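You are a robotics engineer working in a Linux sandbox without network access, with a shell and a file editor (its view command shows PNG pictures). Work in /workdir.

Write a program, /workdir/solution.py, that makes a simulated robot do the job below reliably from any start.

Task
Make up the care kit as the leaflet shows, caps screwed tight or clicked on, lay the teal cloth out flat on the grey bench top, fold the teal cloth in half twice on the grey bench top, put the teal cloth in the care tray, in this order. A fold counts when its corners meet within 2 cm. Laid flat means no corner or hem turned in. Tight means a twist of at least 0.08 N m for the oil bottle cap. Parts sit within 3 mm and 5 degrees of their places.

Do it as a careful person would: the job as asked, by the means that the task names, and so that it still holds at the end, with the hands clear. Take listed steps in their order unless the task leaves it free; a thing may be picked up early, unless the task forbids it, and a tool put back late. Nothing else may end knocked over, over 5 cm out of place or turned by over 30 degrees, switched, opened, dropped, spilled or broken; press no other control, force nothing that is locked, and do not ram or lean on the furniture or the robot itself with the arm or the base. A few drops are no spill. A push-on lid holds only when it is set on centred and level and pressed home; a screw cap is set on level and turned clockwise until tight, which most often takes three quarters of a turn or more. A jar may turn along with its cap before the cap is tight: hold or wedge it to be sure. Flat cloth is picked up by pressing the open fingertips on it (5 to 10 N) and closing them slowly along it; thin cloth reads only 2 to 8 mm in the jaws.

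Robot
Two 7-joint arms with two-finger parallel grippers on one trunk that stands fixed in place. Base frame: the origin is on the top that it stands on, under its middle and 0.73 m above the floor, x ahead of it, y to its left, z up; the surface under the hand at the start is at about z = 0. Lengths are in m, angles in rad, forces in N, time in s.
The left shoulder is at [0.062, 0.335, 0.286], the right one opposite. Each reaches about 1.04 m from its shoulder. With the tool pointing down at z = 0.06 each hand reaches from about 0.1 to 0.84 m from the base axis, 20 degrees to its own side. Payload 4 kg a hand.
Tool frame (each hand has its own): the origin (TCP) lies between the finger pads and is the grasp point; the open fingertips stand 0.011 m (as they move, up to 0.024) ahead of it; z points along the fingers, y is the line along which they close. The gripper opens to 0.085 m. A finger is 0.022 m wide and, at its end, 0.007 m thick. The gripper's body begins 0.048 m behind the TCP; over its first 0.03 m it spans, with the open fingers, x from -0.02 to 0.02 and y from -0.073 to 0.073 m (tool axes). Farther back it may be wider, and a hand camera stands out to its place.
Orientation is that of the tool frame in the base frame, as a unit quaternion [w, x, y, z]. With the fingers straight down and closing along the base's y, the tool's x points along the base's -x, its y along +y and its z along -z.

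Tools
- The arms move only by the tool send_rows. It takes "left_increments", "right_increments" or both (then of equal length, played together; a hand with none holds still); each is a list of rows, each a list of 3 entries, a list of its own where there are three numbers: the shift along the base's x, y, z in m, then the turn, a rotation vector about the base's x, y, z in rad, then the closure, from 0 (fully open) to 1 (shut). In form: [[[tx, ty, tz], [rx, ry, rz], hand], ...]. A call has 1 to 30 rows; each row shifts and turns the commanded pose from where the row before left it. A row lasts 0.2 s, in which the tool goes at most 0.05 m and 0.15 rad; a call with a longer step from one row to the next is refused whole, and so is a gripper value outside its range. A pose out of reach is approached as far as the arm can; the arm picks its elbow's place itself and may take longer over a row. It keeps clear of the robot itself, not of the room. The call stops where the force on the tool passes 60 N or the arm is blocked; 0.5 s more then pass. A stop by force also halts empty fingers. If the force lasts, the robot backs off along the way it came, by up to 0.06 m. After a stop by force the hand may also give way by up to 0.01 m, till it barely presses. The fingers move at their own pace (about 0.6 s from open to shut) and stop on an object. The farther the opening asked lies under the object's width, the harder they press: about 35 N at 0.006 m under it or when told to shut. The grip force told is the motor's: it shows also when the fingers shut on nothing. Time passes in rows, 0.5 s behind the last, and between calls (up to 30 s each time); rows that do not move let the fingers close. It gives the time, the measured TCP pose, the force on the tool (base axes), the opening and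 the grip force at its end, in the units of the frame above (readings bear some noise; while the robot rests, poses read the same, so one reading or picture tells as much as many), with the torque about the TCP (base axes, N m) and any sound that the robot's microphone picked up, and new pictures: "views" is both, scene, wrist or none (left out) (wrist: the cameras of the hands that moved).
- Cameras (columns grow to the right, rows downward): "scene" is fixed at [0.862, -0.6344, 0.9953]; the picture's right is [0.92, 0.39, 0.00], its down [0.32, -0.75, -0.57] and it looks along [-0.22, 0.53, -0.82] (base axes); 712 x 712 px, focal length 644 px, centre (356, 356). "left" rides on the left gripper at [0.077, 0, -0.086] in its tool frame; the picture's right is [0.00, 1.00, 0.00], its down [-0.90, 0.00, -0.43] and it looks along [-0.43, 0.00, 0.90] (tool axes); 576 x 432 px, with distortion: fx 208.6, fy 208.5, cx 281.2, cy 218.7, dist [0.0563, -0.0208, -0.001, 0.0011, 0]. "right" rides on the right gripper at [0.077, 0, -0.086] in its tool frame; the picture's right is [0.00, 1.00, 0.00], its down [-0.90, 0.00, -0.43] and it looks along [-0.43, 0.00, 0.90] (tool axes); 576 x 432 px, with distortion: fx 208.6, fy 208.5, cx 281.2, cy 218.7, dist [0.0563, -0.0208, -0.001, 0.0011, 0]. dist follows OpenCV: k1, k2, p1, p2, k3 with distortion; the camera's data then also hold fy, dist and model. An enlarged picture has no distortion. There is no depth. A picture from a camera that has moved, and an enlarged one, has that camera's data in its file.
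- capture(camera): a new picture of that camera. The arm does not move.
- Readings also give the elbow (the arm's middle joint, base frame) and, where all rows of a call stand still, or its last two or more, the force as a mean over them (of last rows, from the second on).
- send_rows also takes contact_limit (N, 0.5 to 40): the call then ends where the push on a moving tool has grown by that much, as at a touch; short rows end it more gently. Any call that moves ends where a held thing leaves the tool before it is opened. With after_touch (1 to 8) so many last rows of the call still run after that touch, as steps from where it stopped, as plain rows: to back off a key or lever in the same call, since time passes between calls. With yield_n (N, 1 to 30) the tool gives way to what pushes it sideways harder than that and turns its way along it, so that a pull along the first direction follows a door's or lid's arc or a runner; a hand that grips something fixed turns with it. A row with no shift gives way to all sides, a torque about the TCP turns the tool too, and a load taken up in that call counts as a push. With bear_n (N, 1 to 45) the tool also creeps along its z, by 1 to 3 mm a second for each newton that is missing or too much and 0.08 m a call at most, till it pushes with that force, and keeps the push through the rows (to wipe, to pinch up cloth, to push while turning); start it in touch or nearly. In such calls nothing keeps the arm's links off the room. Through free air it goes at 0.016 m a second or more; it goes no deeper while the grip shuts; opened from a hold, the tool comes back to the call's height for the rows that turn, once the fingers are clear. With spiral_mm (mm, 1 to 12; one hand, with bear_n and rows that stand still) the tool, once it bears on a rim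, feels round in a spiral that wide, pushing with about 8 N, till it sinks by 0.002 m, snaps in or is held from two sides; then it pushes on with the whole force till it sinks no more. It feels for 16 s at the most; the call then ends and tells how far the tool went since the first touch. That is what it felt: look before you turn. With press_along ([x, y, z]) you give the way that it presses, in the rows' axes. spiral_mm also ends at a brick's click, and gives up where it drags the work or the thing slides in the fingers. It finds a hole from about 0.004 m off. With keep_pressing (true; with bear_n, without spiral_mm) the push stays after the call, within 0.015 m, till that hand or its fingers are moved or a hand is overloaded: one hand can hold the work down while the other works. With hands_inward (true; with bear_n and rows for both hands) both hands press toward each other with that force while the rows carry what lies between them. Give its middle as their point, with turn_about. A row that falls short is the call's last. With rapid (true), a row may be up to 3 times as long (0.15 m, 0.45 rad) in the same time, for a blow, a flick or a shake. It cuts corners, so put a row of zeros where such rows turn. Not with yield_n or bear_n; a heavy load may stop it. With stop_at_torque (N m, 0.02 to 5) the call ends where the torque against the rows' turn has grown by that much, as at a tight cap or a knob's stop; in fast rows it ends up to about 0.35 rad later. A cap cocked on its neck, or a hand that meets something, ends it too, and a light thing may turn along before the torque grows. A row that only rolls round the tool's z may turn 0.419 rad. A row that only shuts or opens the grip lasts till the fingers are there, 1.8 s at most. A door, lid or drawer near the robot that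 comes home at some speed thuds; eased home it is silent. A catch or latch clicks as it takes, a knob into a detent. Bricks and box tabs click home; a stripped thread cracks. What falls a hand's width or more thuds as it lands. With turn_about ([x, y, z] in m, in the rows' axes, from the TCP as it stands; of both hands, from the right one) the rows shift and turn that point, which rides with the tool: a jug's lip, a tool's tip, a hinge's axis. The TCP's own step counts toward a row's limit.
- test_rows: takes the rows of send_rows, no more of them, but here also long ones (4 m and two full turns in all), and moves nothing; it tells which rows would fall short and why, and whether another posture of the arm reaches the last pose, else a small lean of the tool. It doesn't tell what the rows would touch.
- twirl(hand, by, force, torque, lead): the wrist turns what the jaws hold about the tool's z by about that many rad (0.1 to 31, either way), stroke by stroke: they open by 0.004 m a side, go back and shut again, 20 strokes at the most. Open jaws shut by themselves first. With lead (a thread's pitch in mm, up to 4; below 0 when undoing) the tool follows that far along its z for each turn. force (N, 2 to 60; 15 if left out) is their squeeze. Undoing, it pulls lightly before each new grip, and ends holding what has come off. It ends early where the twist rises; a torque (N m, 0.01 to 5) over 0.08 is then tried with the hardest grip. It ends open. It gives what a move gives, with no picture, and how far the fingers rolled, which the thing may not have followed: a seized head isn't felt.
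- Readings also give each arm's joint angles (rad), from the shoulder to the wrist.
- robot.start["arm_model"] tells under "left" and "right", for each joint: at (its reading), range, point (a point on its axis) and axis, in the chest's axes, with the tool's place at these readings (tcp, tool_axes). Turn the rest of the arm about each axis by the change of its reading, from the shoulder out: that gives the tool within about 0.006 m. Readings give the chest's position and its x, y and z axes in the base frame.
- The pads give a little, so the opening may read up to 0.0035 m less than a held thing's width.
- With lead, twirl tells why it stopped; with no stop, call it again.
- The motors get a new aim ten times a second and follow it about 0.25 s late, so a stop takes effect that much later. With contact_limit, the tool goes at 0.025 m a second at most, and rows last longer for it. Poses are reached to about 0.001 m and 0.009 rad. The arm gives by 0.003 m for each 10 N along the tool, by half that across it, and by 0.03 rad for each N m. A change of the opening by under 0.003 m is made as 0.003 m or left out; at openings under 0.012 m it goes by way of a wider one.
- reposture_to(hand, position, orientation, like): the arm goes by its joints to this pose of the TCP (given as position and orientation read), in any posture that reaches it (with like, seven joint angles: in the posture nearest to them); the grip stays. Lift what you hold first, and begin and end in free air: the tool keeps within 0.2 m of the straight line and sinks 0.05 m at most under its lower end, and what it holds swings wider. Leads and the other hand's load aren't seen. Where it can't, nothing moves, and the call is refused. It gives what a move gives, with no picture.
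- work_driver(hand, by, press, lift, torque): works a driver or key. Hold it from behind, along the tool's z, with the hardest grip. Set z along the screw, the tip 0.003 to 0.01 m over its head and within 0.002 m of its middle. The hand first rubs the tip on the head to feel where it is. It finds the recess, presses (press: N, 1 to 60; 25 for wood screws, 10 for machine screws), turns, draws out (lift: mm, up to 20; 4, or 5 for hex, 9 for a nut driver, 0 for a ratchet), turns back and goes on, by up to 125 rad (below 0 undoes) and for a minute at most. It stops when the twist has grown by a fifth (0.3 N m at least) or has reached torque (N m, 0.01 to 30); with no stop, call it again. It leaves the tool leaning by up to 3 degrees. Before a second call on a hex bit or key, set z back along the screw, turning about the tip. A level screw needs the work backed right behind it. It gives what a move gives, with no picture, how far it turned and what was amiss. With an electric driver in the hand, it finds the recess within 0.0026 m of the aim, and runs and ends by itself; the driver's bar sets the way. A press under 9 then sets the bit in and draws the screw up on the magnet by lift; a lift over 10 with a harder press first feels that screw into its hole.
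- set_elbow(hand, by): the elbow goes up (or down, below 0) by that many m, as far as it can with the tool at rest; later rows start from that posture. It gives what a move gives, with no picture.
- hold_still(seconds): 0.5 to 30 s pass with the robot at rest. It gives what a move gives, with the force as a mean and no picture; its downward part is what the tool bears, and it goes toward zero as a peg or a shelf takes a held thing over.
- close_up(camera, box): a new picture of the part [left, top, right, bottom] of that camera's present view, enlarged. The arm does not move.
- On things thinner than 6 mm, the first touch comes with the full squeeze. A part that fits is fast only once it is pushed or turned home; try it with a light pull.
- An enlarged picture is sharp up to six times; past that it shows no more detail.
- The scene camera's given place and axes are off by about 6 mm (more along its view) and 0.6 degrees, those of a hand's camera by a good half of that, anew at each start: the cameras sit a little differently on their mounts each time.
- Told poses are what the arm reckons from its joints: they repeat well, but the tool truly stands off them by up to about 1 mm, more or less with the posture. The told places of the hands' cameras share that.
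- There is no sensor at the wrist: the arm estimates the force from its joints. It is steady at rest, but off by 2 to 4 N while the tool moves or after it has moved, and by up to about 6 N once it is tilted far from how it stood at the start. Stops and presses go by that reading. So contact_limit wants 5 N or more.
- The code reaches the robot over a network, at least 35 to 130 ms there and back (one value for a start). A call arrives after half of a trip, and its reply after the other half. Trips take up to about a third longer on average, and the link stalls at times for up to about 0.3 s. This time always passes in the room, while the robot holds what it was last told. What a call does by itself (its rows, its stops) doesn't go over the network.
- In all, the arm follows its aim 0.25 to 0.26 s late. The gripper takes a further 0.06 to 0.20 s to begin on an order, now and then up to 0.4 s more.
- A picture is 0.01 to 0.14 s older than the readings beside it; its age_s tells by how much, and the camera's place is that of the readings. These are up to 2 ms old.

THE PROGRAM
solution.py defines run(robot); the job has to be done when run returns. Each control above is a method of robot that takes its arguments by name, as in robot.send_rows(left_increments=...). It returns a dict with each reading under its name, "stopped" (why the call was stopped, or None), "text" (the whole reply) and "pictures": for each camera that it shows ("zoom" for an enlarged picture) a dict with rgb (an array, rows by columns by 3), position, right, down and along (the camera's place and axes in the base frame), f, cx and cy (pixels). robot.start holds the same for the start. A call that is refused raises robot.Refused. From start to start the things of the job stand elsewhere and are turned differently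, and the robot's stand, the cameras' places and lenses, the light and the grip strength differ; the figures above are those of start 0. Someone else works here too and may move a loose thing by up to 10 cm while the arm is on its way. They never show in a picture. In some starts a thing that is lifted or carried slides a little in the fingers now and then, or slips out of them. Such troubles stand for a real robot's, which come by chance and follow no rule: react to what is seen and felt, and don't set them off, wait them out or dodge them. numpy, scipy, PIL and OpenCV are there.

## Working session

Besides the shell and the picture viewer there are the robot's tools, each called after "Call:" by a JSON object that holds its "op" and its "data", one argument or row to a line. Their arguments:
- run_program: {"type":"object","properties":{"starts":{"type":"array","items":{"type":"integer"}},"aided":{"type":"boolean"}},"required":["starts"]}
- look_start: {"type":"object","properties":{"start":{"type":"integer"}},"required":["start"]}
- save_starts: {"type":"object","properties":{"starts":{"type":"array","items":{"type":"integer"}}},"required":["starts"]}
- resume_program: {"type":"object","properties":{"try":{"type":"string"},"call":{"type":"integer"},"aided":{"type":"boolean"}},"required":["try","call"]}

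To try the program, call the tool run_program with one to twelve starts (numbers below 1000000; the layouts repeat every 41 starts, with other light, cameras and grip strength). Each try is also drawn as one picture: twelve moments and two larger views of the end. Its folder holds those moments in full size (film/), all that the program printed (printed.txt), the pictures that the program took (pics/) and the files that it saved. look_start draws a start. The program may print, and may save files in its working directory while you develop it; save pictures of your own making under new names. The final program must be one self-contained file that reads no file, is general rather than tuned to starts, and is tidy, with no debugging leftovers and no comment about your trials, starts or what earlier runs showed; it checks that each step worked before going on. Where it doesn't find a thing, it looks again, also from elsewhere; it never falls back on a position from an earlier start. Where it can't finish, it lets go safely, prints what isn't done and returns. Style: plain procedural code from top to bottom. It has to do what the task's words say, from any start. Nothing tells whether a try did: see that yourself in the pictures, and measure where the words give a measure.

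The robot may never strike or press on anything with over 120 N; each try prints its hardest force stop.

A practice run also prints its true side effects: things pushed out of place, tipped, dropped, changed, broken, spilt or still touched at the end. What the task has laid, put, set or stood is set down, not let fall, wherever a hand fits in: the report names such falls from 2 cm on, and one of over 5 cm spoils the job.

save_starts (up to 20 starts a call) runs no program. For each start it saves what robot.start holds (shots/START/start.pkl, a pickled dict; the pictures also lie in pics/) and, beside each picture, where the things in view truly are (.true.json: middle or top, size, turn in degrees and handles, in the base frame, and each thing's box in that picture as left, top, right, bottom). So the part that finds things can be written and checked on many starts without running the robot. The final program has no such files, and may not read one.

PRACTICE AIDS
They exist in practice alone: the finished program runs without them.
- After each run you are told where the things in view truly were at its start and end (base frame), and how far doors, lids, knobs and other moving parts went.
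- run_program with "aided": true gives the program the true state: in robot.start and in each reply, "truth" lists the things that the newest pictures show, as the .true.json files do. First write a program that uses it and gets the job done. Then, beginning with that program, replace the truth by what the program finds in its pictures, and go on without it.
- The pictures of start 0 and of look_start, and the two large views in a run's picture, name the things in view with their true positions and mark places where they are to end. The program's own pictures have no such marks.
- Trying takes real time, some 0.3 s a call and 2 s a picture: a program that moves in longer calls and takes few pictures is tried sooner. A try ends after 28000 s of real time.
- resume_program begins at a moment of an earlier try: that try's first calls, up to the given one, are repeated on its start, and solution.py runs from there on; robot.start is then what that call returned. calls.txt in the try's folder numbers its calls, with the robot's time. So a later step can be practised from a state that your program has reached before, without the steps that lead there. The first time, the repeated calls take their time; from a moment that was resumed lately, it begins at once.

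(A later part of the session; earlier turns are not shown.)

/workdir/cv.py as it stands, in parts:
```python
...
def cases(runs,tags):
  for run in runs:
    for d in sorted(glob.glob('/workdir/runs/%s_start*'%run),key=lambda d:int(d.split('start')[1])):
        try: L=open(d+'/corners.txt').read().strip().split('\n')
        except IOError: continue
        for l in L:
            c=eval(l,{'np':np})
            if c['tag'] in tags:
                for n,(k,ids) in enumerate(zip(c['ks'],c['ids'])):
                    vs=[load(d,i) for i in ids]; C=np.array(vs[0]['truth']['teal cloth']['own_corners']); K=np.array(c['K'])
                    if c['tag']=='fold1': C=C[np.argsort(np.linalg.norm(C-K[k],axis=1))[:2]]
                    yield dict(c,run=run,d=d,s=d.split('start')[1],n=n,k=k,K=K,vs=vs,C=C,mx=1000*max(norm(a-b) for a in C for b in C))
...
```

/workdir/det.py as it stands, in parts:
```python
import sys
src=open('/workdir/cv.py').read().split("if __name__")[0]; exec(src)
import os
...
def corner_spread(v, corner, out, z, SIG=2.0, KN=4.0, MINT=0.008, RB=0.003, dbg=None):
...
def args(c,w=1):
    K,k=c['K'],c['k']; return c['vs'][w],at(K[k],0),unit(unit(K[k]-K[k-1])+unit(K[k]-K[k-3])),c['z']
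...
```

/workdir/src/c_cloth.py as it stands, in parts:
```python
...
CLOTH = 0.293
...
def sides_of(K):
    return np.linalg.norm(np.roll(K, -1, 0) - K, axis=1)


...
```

View /workdir/tmp/m.png

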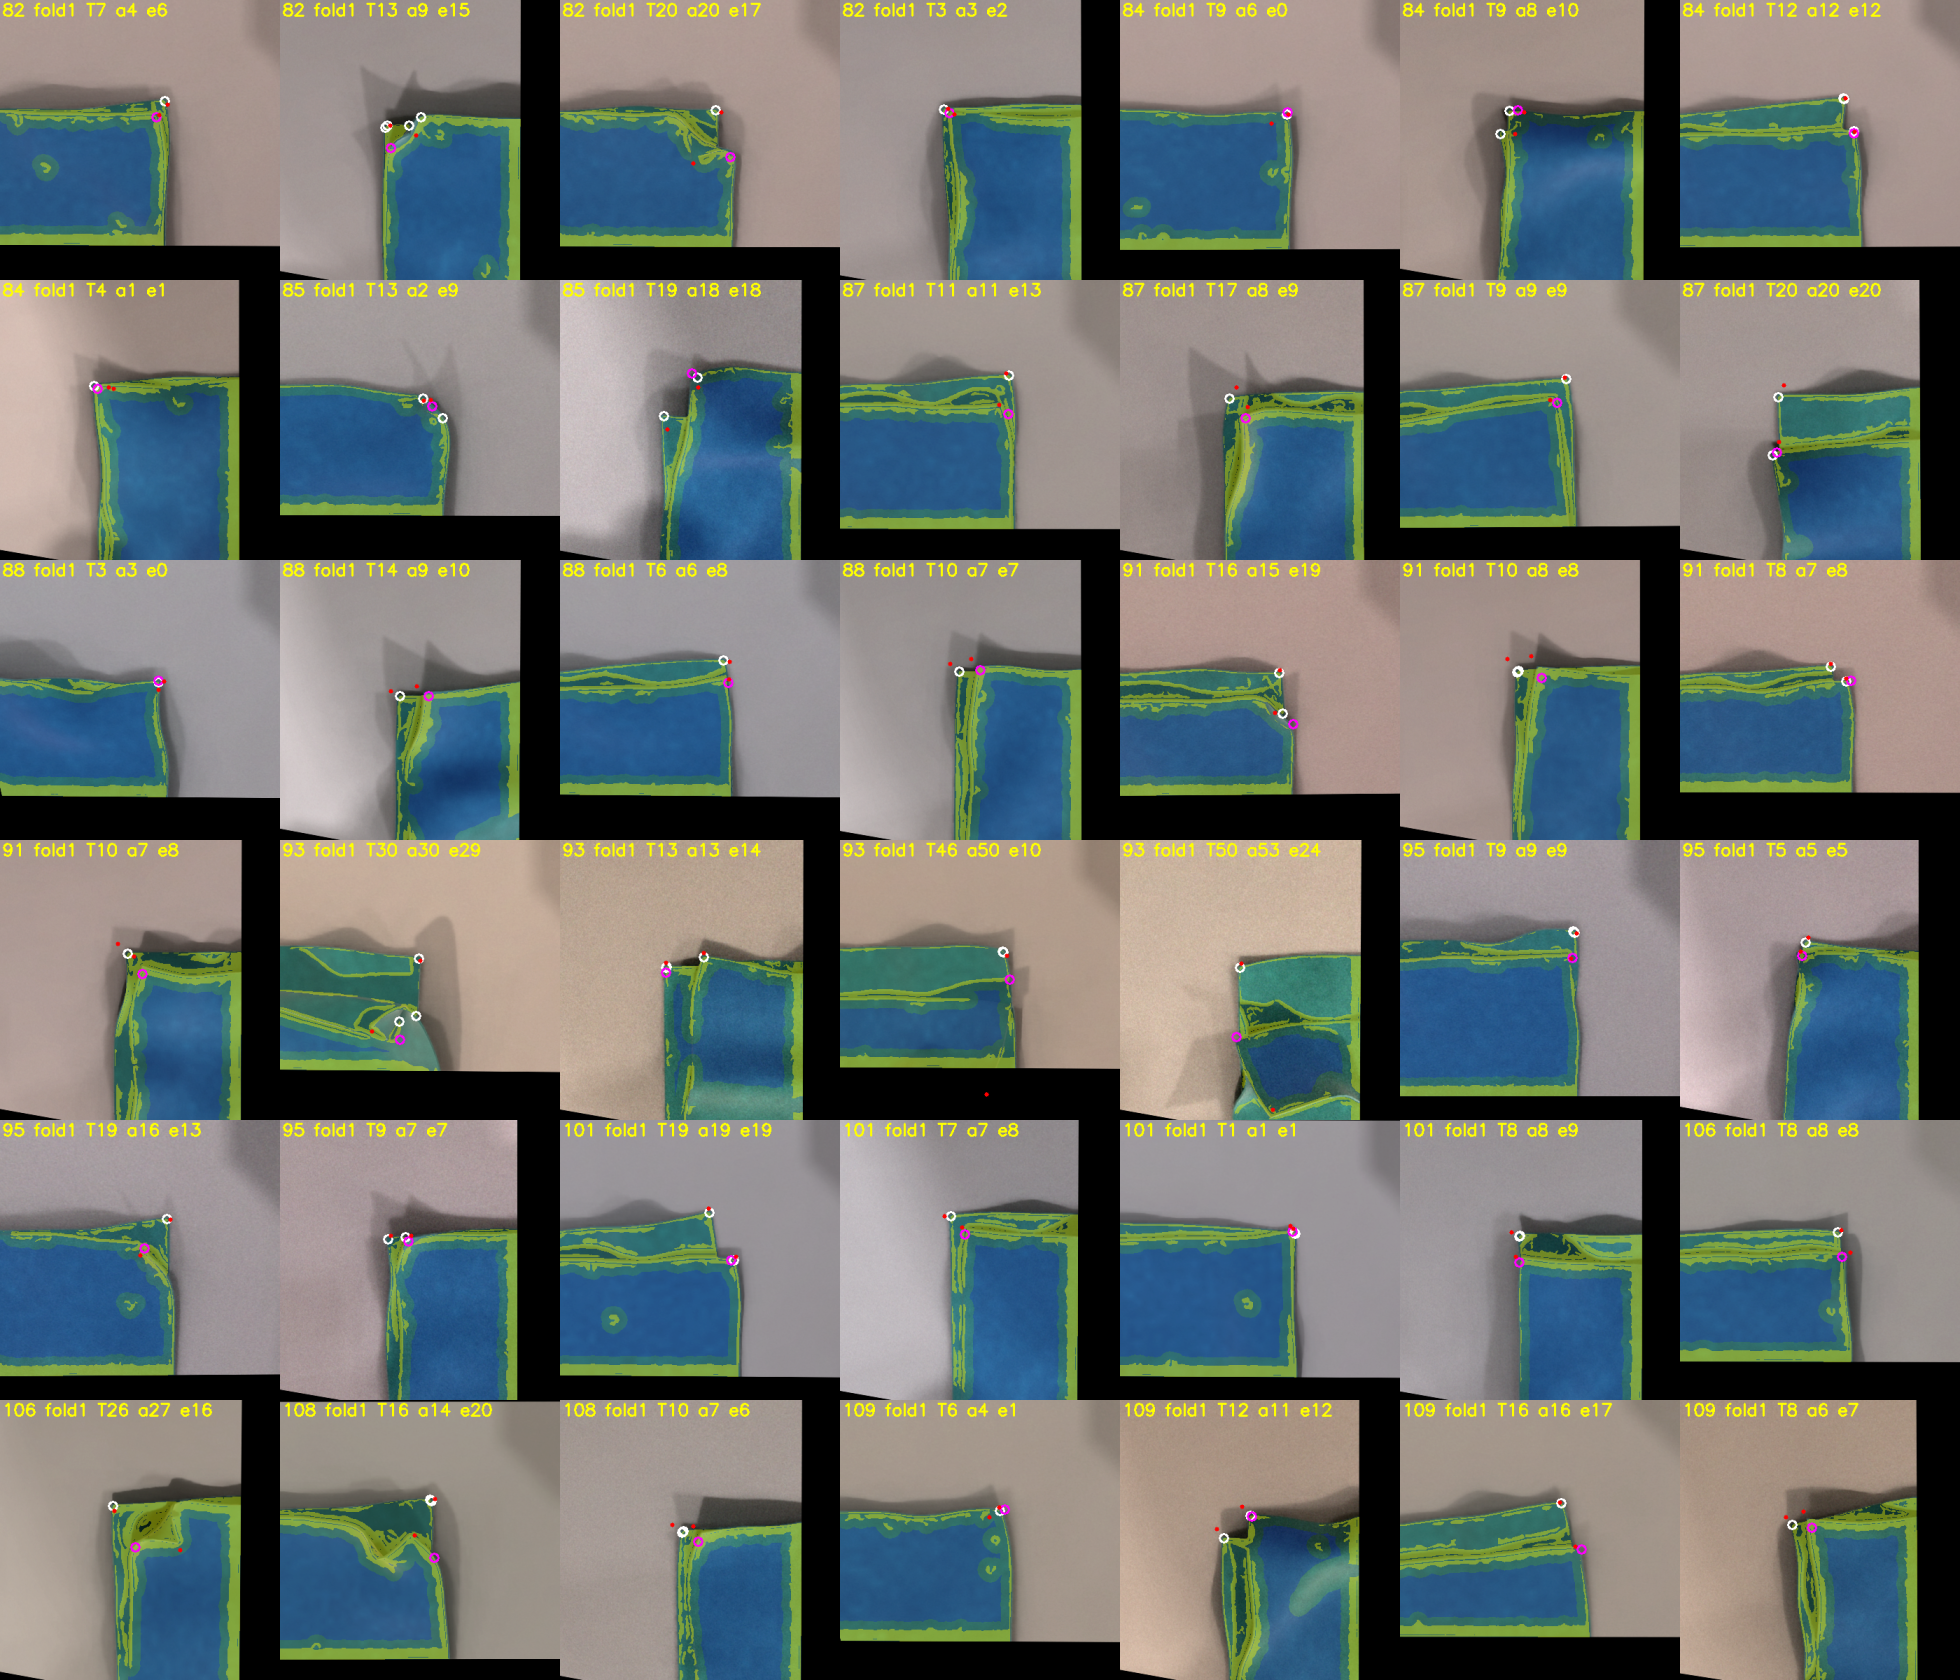

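```bash
cd /workdir && cat > det2.py <<'EOF'
import sys; sys.argv=['x','fold1']
exec(open('det.py').read().split("if __name__")[0].replace("""split("if __name__")""","XX") if 0 else open('det.py').read().rsplit("if __name__",1)[0])
rows=[]
for c in CS:
    K,k=c['K'],c['k']; sd=sides_of(K); a,b=sd[k],sd[k-1]
    e=1000*corner_spread(*args(c))
    if c['tag']=='fold1':
        w=min(a,b); C=c['C']; allC=np.array(c['vs'][0]['truth']['teal cloth']['own_corners'])
        print('fold1',c['s'],c['n'],'T %2d e %2d'%(c['mx'],e),'|dx| %4.1f'%(1000*abs(C[0,0]-C[1,0])),'w %+5.1f'%(1000*(w-CLOTH/2)),'near-K %+5.1f %+5.1f'%tuple(1000*(np.array(c['loose'][c['n']])-K[k])[:2]),'long',np.round(1000*np.array(c['over'][2:])),'stray %.0f'%(1000*c['stray']))
    else: rows.append((c['tag'],c['s'],'T %3d e %2d'%(c['mx'],e),np.round(1000*(np.roll(sd,-k)-CLOTH/2)),'stray %.0f'%(1000*c['stray'])))
for r in sorted(rows,key=lambda r:(r[0],r[2])): print(*r)
EOF
python3 det2.py; cat gapstat.py; python3 gapstat.py 039
```

```text
fold1 82 0 T  7 e  6 |dx|  3.0 w  -2.1 near-K  +2.5  -1.1 long [-1.  1.] stray 6
fold1 82 1 T 13 e 15 |dx|  1.0 w  +0.6 near-K  +4.3  -4.1 long [-1.  1.] stray 6
fold1 82 0 T 20 e 17 |dx| 16.0 w  -2.3 near-K  +1.0  -3.6 long [-0.  2.] stray 4
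fold1 82 1 T  3 e  2 |dx|  2.0 w  -2.4 near-K  -1.6  -3.6 long [-0.  2.] stray 4
fold1 84 0 T  9 e  0 |dx|  4.0 w  -2.0 near-K  +5.2  -5.8 long [3. 3.] stray 5
fold1 84 1 T  9 e 10 |dx|  7.0 w  -3.4 near-K +11.8  -1.8 long [3. 3.] stray 5
fold1 84 0 T 12 e 12 |dx| 11.0 w  -4.4 near-K  +6.6  -2.6 long [-3.  9.] stray 5
fold1 84 1 T  4 e  1 |dx|  0.0 w  +0.5 near-K  -4.9  -3.2 long [-3.  9.] stray 5
fold1 85 0 T 13 e  9 |dx|  2.0 w  -5.0 near-K  +4.8  -7.3 long [0. 5.] stray 4
fold1 85 1 T 19 e 18 |dx| 14.0 w  -4.2 near-K +12.3 -11.1 long [0. 5.] stray 4
fold1 87 0 T 11 e 13 |dx| 11.0 w  -5.6 near-K  -1.5  -2.9 long [-4.  2.] stray 5
fold1 87 1 T 17 e  9 |dx|  4.0 w  -0.6 near-K  +1.5  +5.8 long [-4.  2.] stray 5
fold1 87 0 T  9 e  9 |dx|  8.0 w  -1.1 near-K  +1.4  -0.6 long [-2.  8.] stray 4
fold1 87 1 T 20 e 20 |dx| 20.0 w  -0.6 near-K  -0.2  +2.0 long [-2.  8.] stray 4
fold1 88 0 T  3 e  0 |dx|  3.0 w  +2.0 near-K  +5.0  -5.2 long [1. 3.] stray 6
fold1 88 1 T 14 e 10 |dx|  4.0 w  -5.1 near-K  +7.7  +0.2 long [1. 3.] stray 6
fold1 88 0 T  6 e  8 |dx|  6.0 w  -2.0 near-K  -0.1  -3.6 long [-2.  5.] stray 8
fold1 88 1 T 10 e  7 |dx|  3.0 w  -1.1 near-K  -2.4  +1.5 long [-2.  5.] stray 8
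fold1 91 0 T 16 e 19 |dx| 13.0 w  -2.7 near-K  +3.3  -3.4 long [-0.  7.] stray 6
fold1 91 1 T 10 e  8 |dx|  2.0 w  -1.1 near-K  -4.8  -1.4 long [-0.  7.] stray 6
fold1 91 0 T  8 e  8 |dx|  5.0 w  +1.2 near-K  +1.7  -7.2 long [1. 4.] stray 3
fold1 91 1 T 10 e  8 |dx|  3.0 w  -6.0 near-K  +4.5  -2.9 long [1. 4.] stray 3
fold1 93 0 T 30 e 29 |dx| 20.0 w  -5.3 near-K  +2.9 -10.9 long [-2.  4.] stray 10
fold1 93 1 T 13 e 14 |dx|  4.0 w  -3.4 near-K  +4.6  +1.5 long [-2.  4.] stray 10
fold1 93 0 T 46 e 10 |dx| 43.0 w -14.4 near-K  +6.0  +4.0 long [2. 3.] stray 5
fold1 93 1 T 50 e 24 |dx| 43.0 w  -6.6 near-K +11.6  +9.8 long [2. 3.] stray 5
fold1 95 0 T  9 e  9 |dx|  9.0 w  -6.0 near-K  -6.4  +1.6 long [-7.  3.] stray 6
fold1 95 1 T  5 e  5 |dx|  5.0 w  +0.5 near-K  -3.8  +5.5 long [-7.  3.] stray 6
fold1 95 0 T 19 e 13 |dx| 10.0 w  -4.5 near-K  +6.3  -6.0 long [-4. -1.] stray 6
fold1 95 1 T  9 e  7 |dx|  1.0 w  -3.4 near-K  -2.1  -5.8 long [-4. -1.] stray 6
fold1 101 0 T 19 e 19 |dx| 17.0 w  -2.2 near-K  +4.8  -6.6 long [0. 5.] stray 6
fold1 101 1 T  7 e  8 |dx|  4.0 w  -1.4 near-K  -5.6  +1.9 long [0. 5.] stray 6
fold1 101 0 T  1 e  1 |dx|  1.0 w  -2.3 near-K  +1.3  +3.0 long [-2.  7.] stray 3
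fold1 101 1 T  8 e  9 |dx|  8.0 w  -3.6 near-K  +0.6  -9.3 long [-2.  7.] stray 3
fold1 106 0 T  8 e  8 |dx|  8.0 w  +1.2 near-K  +3.3  -4.3 long [3. 3.] stray 3
fold1 106 1 T 26 e 16 |dx| 12.0 w  -4.1 near-K  +1.3  +3.2 long [3. 3.] stray 3
fold1 108 0 T 16 e 20 |dx| 11.0 w  -2.6 near-K  +3.9  -9.0 long [-3.  1.] stray 5
fold1 108 1 T 10 e  6 |dx|  1.0 w  +1.0 near-K  +4.6  -3.3 long [-3.  1.] stray 5
fold1 109 0 T  6 e  1 |dx|  4.0 w  -2.1 near-K  +3.6  -7.4 long [4. 7.] stray 5
fold1 109 1 T 12 e 12 |dx|  8.0 w  -6.2 near-K  +9.9  +0.0 long [4. 7.] stray 5
fold1 109 0 T 16 e 17 |dx| 15.0 w  +1.7 near-K +10.8  -1.9 long [-2.  6.] stray 3
fold1 109 1 T  8 e  7 |dx|  3.0 w  -5.2 near-K  -5.4  +5.5 long [-2.  6.] stray 3
end 88 T   8 e  7 [-5. -0.  1. -3.] stray 2
end 82 T   9 e  2 [-3. -3. -1. -9.] stray 3
end 91 T  14 e 10 [  0. -13.  -7.  -1.] stray 3
end 95 T  17 e 12 [ -8. -13.  -8.   0.] stray 5
end 84 T  20 e 18 [ 4. -3. -1. -1.] stray 8
end 109 T  21 e 21 [-2. -2. -1.  2.] stray 5
end 106 T  22 e 12 [-3. -1.  2. -1.] stray 5
end 101 T  29 e  9 [-5.  2.  4. -7.] stray 4
end 91 T  33 e 11 [ 10.  -1.  -2. -15.] stray 4
end 87 T  45 e 33 [16. -2. -7. -0.] stray 19
fold2 88 T  10 e  9 [-8.  4.  4. -0.] stray 2
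fold2 82 T  10 e 10 [-5.  4.  4. -1.] stray 2
fold2 84 T  11 e  6 [-4.  3.  4. -1.] stray 4
fold2 82 T  13 e 10 [-4.  3.  3. -4.] stray 5
fold2 108 T  15 e 12 [-10.   2.   0.  -4.] stray 4
fold2 91 T  16 e  4 [-9.  8.  5.  1.] stray 3
fold2 84 T  16 e 12 [-4.  5.  7. -3.] stray 6
fold2 95 T  18 e 11 [-7.  3.  4.  1.] stray 4
fold2 95 T  19 e  0 [-5.  1.  9.  2.] stray 5
fold2 91 T  19 e 14 [-4.  4.  3. -3.] stray 11
fold2 85 T  19 e 23 [-8. 10.  8.  5.] stray 5
fold2 109 T  20 e 20 [-0.  4.  2. -1.] stray 4
fold2 87 T  22 e  2 [-2.  3. -1.  3.] stray 6
fold2 101 T  22 e 22 [-4.  5. -1. -1.] stray 3
fold2 106 T  23 e 15 [-1.  5.  6.  0.] stray 6
fold2 87 T  27 e 18 [-9.  4.  2. -4.] stray 7
fold2 101 T  30 e  9 [-8.  5. 10.  6.] stray 10
fold2 93 T 108 e 11 [-11.  -1.   9.  -2.] stray 4
import sys,re,glob,numpy as np
def tup(s): return np.array(eval(s[s.index('(('):s.index('))')+2].replace(') (','),(').replace(' ',',')),float)
for run in sys.argv[1:]:
  for d in sorted(glob.glob('/workdir/runs/%s_start*'%run),key=lambda d:int(d.split('start')[1])):
    L=open(d+'/log.txt').read().split('\n'); g=None; out=[]
    for i,l in enumerate(L):
        if l.startswith('GAPS'): g=l.split(')')[0][6:]
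        if l.startswith('TRUTH') and l.split()[2] in ('fold1','fold2','end'):
            C=1000*tup(l); D=np.sort([np.linalg.norm(C[i]-C[j]) for i in range(4) for j in range(i)])
            t=l.split()[2]
            out.append('%s[%s]%s'%(t,g,np.round(D[:2]).astype(int) if t=='fold1' else int(D[-1])))
    print(run,d.split('start')[1],' '.join(out))
039 82 fold1[0.0016 0.0087][ 7 14] fold2[0.0021 0.0021]10 fold1[0.0016 0.0016][ 3 20] fold2[0.0023 0.0021]13 end[0.0039 0.0028]9
039 84 fold1[0.0015 0.0015][9 9] fold2[0.0021 0.0021]11 fold1[0.0015 0.0015][ 4 13] fold2[0.0112 0.0021]16 end[0.0032 0.0029]20
039 85 fold1[0.0016 0.0016][13 19] fold2[0.0104 0.0016]19
039 87 fold1[0.0015 0.0015][12 17] fold2[0.0095 0.002]27 fold1[0.0015 0.0015][ 9 20] fold2[0.0025 0.002]22 end[0.0107 0.0027]45
039 88 fold1[0.0017 0.0017][ 4 14] fold1[0.0017 0.0017][ 6 10] fold2[0.0024 0.0024]10 end[0.0041 0.0031]8
039 91 fold1[0.0083 0.0017][10 16] fold2[0.0023 0.002]16 end[0.0036 0.0033]14 fold1[0.0017 0.0017][ 8 10] fold2[0.0106 0.002]19 end[0.0069 0.0033]33
039 93 fold1[0.0021 0.0016][14 31] fold1[0.0016 0.0016][46 50] fold2[0.0023 0.0021]108
039 95 fold1[0.0016 0.0012][6 9] fold2[0.0021 0.0021]19 fold1[0.0016 0.0016][ 9 20] fold2[0.0021 0.0016]18 end[0.0037 0.0028]17
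039 101 fold1[0.0015 0.0012][ 7 20] fold2[0.0015 0.002]30 end[0.0032 0.0027]29 fold1[0.0015 0.0012][1 9] fold2[0.0015 0.0015]22
039 106 fold1[0.0017 0.0017][ 9 26] fold2[0.002 0.0023]23 end[0.0043 0.0032]22
039 108 fold1[0.0017 0.0017][10 16] fold2[0.002 0.002]15
039 109 fold1[0.0016 0.0016][ 6 12] fold1[0.0016 0.0016][ 8 16] fold2[0.0021 0.0021]20 end[0.0036 0.0029]21
```

```bash
cd /workdir && for s in 84 85 87 91 82; do echo == $s; grep -n -B4 -A8 "^GAPS (0.0\(1\|0[6-9]\)" runs/039_start$s/log.txt | grep -B14 -A9 "STAGE clamped" | grep "mv t\|GAPS" | cut -c1-290 | head -14; done
```

```text
== 84
287-  mv t=437.8 w=1672 (l 37 [0.5064, 0.0514, 0.3161] e [0.3, -54.4, -0.1] gap 0.0108 28.9 F [-0.5, -0.1, 0.6] q7 -0.552 el 0.65 OFF) (r 37 [0.5052, -0.112, 0.3163] e [-0.9, 54.4, 0.8] gap 0.0025 29.0 F [0.2, 0.3, -0.9] q7 -0.578 el 0.66 OFF) stopped in row 4 (left hand): the force on the
288-  mv t=439.3 w=1680 (l 35 [0.5065, 0.0552, 0.317] e [0.1, -54.8, 0.9] gap 0.0108 28.5 F [-1.2, -3.6, 0.9] q7 -0.546 el 0.651 OFF) (r 35 [0.5057, -0.1154, 0.3158] e [0.5, 55.2, -0.5] gap 0.0025 29.5 F [0.1, 1.6, -0.8] q7 -0.569 el 0.661 OFF) stopped in row 4 (left hand): the force on th
290-  mv t=441.6 w=1692 (l 9 [0.363, 0.0515, 0.315] e [-0.0, 0.3, -1.0] gap 0.0108 29.2 F [-2.3, -0.2, 0.8] q7 -0.754 el 0.694 ) (r 9 [0.3633, -0.112, 0.3157] e [0.3, -0.8, -0.3] gap 0.0025 29.0 F [0.8, 0.1, 0.2] q7 -0.714 el 0.699 )
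293-  mv t=445.5 w=1715 (l 16 [0.6804, 0.0507, 0.0278] e [0.2, -0.5, -0.6] gap 0.0108 28.5 F [-0.3, -2.0, 1.8] q7 -0.426 el 0.462 ) (r 16 [0.6812, -0.1119, 0.0276] e [0.2, -0.7, -0.4] gap 0.0025 28.9 F [0.5, 0.8, -0.1] q7 -0.473 el 0.469 )
457-  mv t=701.1 w=2525 (l 5 [0.7481, 0.0787, 0.0131] e [0.7, 0.9, 1.1] gap 0.0604 0.1 F [-0.8, 0.4, 1.2] q7 0.353 el 0.413 ) (r 5 [0.7503, -0.1068, 0.0072] e [-0.2, 0.1, 1.0] gap 0.0604 0.0 F [-0.3, -0.9, -0.8] q7 -2.539 el 0.368 )
459-  mv t=705.3 w=2537 (r 18 [0.7563, -0.0807, 0.0207] e [0.0, 0.4, 1.0] gap 0.0021 28.8 F [0.3, 1.0, 1.1] q7 -2.585 el 0.373 )
460-  mv t=709.3 w=2555 (l 17 [0.752, 0.0531, 0.0227] e [-1.1, -1.9, 0.2] gap 0.0112 26.4 F [0.0, -4.6, -0.5] q7 0.307 el 0.411 )
461:GAPS (0.0112 0.0021) ([0.0, -4.6, -0.5] [1.1, 4.0, 1.5])
465-  mv t=713.7 w=2578 (l 15 [0.6007, 0.0519, 0.1457] e [0.6, 0.6, 0.5] gap 0.0104 24.3 F [1.0, -4.9, -1.3] q7 1.89 el 0.464 ) (r 15 [0.6083, -0.0816, 0.1458] e [-2.4, 2.9, 0.6] gap 0.0021 29.3 F [-0.7, 4.7, 0.4] q7 -0.824 el 0.529 )
== 85
191-  mv t=281.2 w=991 (l 5 [0.7461, 0.0737, 0.0108] e [-1.3, -0.9, -1.2] gap 0.0605 0.1 F [-0.3, 2.8, 0.8] q7 0.356 el 0.416 ) (r 5 [0.7498, -0.1133, 0.0036] e [-0.7, -0.9, -2.6] gap 0.0601 0.0 F [1.4, -3.2, -0.2] q7 -2.543 el 0.364 )
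193-  mv t=285.4 w=1010 (r 18 [0.7578, -0.0862, 0.0218] e [1.5, 0.5, 2.1] gap 0.0016 36.2 F [0.5, -1.5, 2.7] q7 -2.585 el 0.373 )
194-  mv t=290.2 w=1033 (l 17 [0.7512, 0.0493, 0.0223] e [-1.9, -2.4, -0.2] gap 0.0104 36.1 F [-2.7, 1.0, 1.8] q7 0.3 el 0.413 )
195:GAPS (0.0104 0.0016) ([-2.7, 1.0, 1.8] [2.1, -0.1, 1.1])
199-  mv t=293.9 w=1056 (l 15 [0.6004, 0.0481, 0.1445] e [-0.0, 0.9, -0.7] gap 0.0096 32.7 F [-1.7, 1.8, 0.0] q7 1.927 el 0.469 ) (r 15 [0.6102, -0.0863, 0.1436] e [-0.4, 0.4, -1.6] gap 0.0016 36.2 F [1.5, 0.5, -1.6] q7 -0.805 el 0.528 )
== 87
220-  mv t=343.4 w=1190 (l 5 [0.7464, 0.0255, 0.0107] e [-0.7, -0.6, -1.2] gap 0.0605 0.0 F [-0.2, 0.9, 0.7] q7 0.265 el 0.41 ) (r 5 [0.7506, -0.1578, 0.005] e [0.1, -1.4, -1.2] gap 0.0605 0.0 F [0.9, 2.9, -0.9] q7 -2.51 el 0.365 )
222-  mv t=347.6 w=1209 (r 18 [0.7568, -0.132, 0.021] e [0.5, -1.3, 1.3] gap 0.002 24.2 F [2.9, 3.4, 2.9] q7 -2.552 el 0.376 )
223-  mv t=352.8 w=1242 (l 17 [0.7511, -0.0006, 0.0224] e [-1.2, -3.9, -0.1] gap 0.0095 23.6 F [0.1, -2.0, 0.1] q7 0.232 el 0.41 )
224:GAPS (0.0095 0.002) ([0.1, -2.0, 0.1] [2.9, 5.1, 2.9])
228-  mv t=356.5 w=1274 (l 15 [0.6064, 0.0053, 0.1456] e [-0.0, 2.3, 0.4] gap 0.0088 22.7 F [-0.2, -3.1, 0.2] q7 1.822 el 0.455 ) (r 15 [0.6111, -0.1299, 0.1446] e [-1.0, 1.0, -0.6] gap 0.002 25.0 F [2.6, 5.1, -0.4] q7 -0.838 el 0.522 )
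459-  mv t=701.2 w=2324 (l 5 [0.7471, 0.0309, 0.0128] e [0.0, 1.0, 0.9] gap 0.0605 0.1 F [0.9, 0.7, -0.7] q7 0.367 el 0.417 ) (r 5 [0.7509, -0.157, 0.0062] e [0.4, -0.5, 0.0] gap 0.0605 0.0 F [0.1, 1.3, -0.9] q7 0.428 el 0.348 )
461-  mv t=706.1 w=2348 (r 18 [0.7573, -0.1302, 0.0245] e [1.0, 0.5, 4.8] gap 0.0027 24.9 F [0.6, 3.5, 6.2] q7 0.393 el 0.355 )
462-  mv t=710.8 w=2371 (l 17 [0.7525, 0.0036, 0.0255] e [0.2, -3.5, 3.0] gap 0.0107 24.9 F [0.2, -3.9, 1.3] q7 0.309 el 0.417 )
463:GAPS (0.0107 0.0027) ([0.2, -3.9, 1.3] [1.3, 4.5, 6.4])
467-  mv t=716.1 w=2412 (l 15 [0.6237, 0.0082, 0.2678] e [-0.8, 0.5, -1.9] gap 0.0107 25.5 F [-0.4, -3.8, -1.5] q7 1.442 el 0.589 ) (r 15 [0.6244, -0.1264, 0.2652] e [-2.1, 1.6, -4.5] gap 0.0027 25.0 F [0.9, 4.6, 0.1] q7 1.356 el 0.557 )
468-  mv t=720.4 w=2436 (l 19 [0.4759, 0.3091, 0.2059] e [1.1, 2.4, 0.2] gap 0.0107 24.4 F [1.3, -3.1, 1.3] q7 2.059 el 0.642 ) (r 19 [0.4995, 0.1772, 0.2063] e [-0.2, -0.3, 0.6] gap 0.0027 24.7 F [1.3, 4.9, -0.1] q7 1.124 el 0.539 )
471-  mv t=723.4 w=2457 (l 12 [0.6149, 0.3304, 0.0383] e [0.6, -1.4, -0.3] gap 0.0107 24.8 F [0.5, -3.1, 1.0] q7 0.89 el 0.536 ) (r 12 [0.6369, 0.2059, 0.0394] e [-0.0, -0.3, 0.7] gap 0.0027 24.1 F [0.4, 4.8, 1.1] q7 0.031 el 0.405 )
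== 91
49-  mv t=72.5 w=311 (l 37 [0.5442, 0.0828, 0.3149] e [-0.0, -23.5, 0.4] gap 0.002 12.1 F [1.2, -1.8, -0.2] q7 -0.281 el 0.637 OFF) (r 37 [0.5442, -0.1432, 0.3144] e [-0.3, 22.8, -0.2] gap 0.0033 4.6 F [-1.2, 1.8, 0.7] q7 -1.747 el 0.626 OFF) stopped in row 21 (left hand): the force on the
51-  mv t=74.6 w=320 (l 7 [0.6467, 0.0807, 0.3142] e [0.5, 0.1, -1.3] gap 0.002 12.2 F [0.0, -0.3, -0.7] q7 -0.215 el 0.609 ) (r 7 [0.6471, -0.1403, 0.3145] e [0.3, -0.3, 0.0] gap 0.0033 4.3 F [-1.5, 0.6, 1.6] q7 -1.745 el 0.591 )
54-  mv t=80.6 w=351 (l 26 [0.4153, 0.0784, 0.0291] e [0.3, -0.5, 1.1] gap 0.002 11.7 F [0.0, 0.6, 4.1] q7 -0.431 el 0.608 ) (r 26 [0.4156, -0.1387, 0.0278] e [0.6, 0.2, -0.2] gap 0.0033 4.3 F [-1.7, -0.6, 4.3] q7 -1.459 el 0.585 )
149-  mv t=231.6 w=841 (l 5 [0.7491, 0.0788, 0.0135] e [1.7, -0.1, 1.5] gap 0.0604 0.0 F [0.0, -0.4, -0.5] q7 0.435 el 0.416 ) (r 5 [0.7498, -0.2509, 0.0057] e [0.0, -0.3, -0.3] gap 0.0604 0.1 F [-1.7, -1.0, 2.0] q7 -2.456 el 0.366 )
151-  mv t=235.8 w=853 (r 18 [0.7557, -0.2251, 0.0202] e [0.2, -0.1, 0.5] gap 0.0017 30.4 F [-1.8, 1.1, 0.7] q7 -2.499 el 0.374 )
152-  mv t=239.8 w=867 (l 17 [0.7523, 0.0553, 0.0221] e [-0.8, -0.8, -0.4] gap 0.0083 12.5 F [1.6, -1.7, 0.6] q7 0.4 el 0.418 )
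153:GAPS (0.0083 0.0017) ([1.6, -1.7, 0.6] [-1.9, 1.7, 0.9])
157-  mv t=243.5 w=883 (l 15 [0.6101, 0.0632, 0.139] e [-0.7, -0.1, -0.1] gap 0.0083 12.1 F [0.8, -0.9, -1.2] q7 2.145 el 0.495 ) (r 15 [0.6108, -0.2178, 0.1396] e [0.5, -0.0, 0.5] gap 0.0017 29.7 F [-3.7, -0.1, -0.5] q7 -0.915 el 0.5 )
467-  mv t=724.9 w=2592 (l 5 [0.7475, 0.078, 0.0129] e [0.1, 0.8, 0.9] gap 0.0604 0.0 F [0.4, -1.0, 0.3] q7 0.333 el 0.412 ) (r 5 [0.75, -0.1052, 0.0057] e [-0.5, -0.1, -0.5] gap 0.0604 0.1 F [-0.7, -0.7, 1.1] q7 -2.58 el 0.367 )
469-  mv t=729.1 w=2602 (r 18 [0.7564, -0.0799, 0.0211] e [0.1, -0.6, 1.4] gap 0.002 29.9 F [-2.6, 2.4, 3.4] q7 -2.639 el 0.371 )
470-  mv t=733.9 w=2624 (l 17 [0.7532, 0.0542, 0.0262] e [0.1, -0.2, 3.7] gap 0.0106 29.2 F [1.4, -2.2, 2.1] q7 0.286 el 0.41 )
471:GAPS (0.0106 0.002) ([1.4, -2.2, 2.1] [-2.6, 2.4, 3.4])
475-  mv t=738.3 w=2649 (l 15 [0.6, 0.0517, 0.142] e [-0.0, 1.5, -3.2] gap 0.0099 27.0 F [1.7, -1.1, -1.6] q7 1.868 el 0.458 ) (r 15 [0.6085, -0.0833, 0.1453] e [0.8, -0.5, 0.1] gap 0.002 29.9 F [-2.7, -0.7, 0.8] q7 -0.911 el 0.52 )
516-  mv t=797.1 w=2778 (l 5 [0.7482, 0.0757, 0.0111] e [0.8, -0.5, -0.9] gap 0.0604 0.0 F [0.6, -0.1, -1.2] q7 0.335 el 0.413 ) (r 5 [0.7515, -0.1089, 0.0063] e [1.0, -0.2, 0.1] gap 0.0604 0.0 F [-3.8, 0.5, 1.4] q7 0.387 el 0.35 )
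== 82
```

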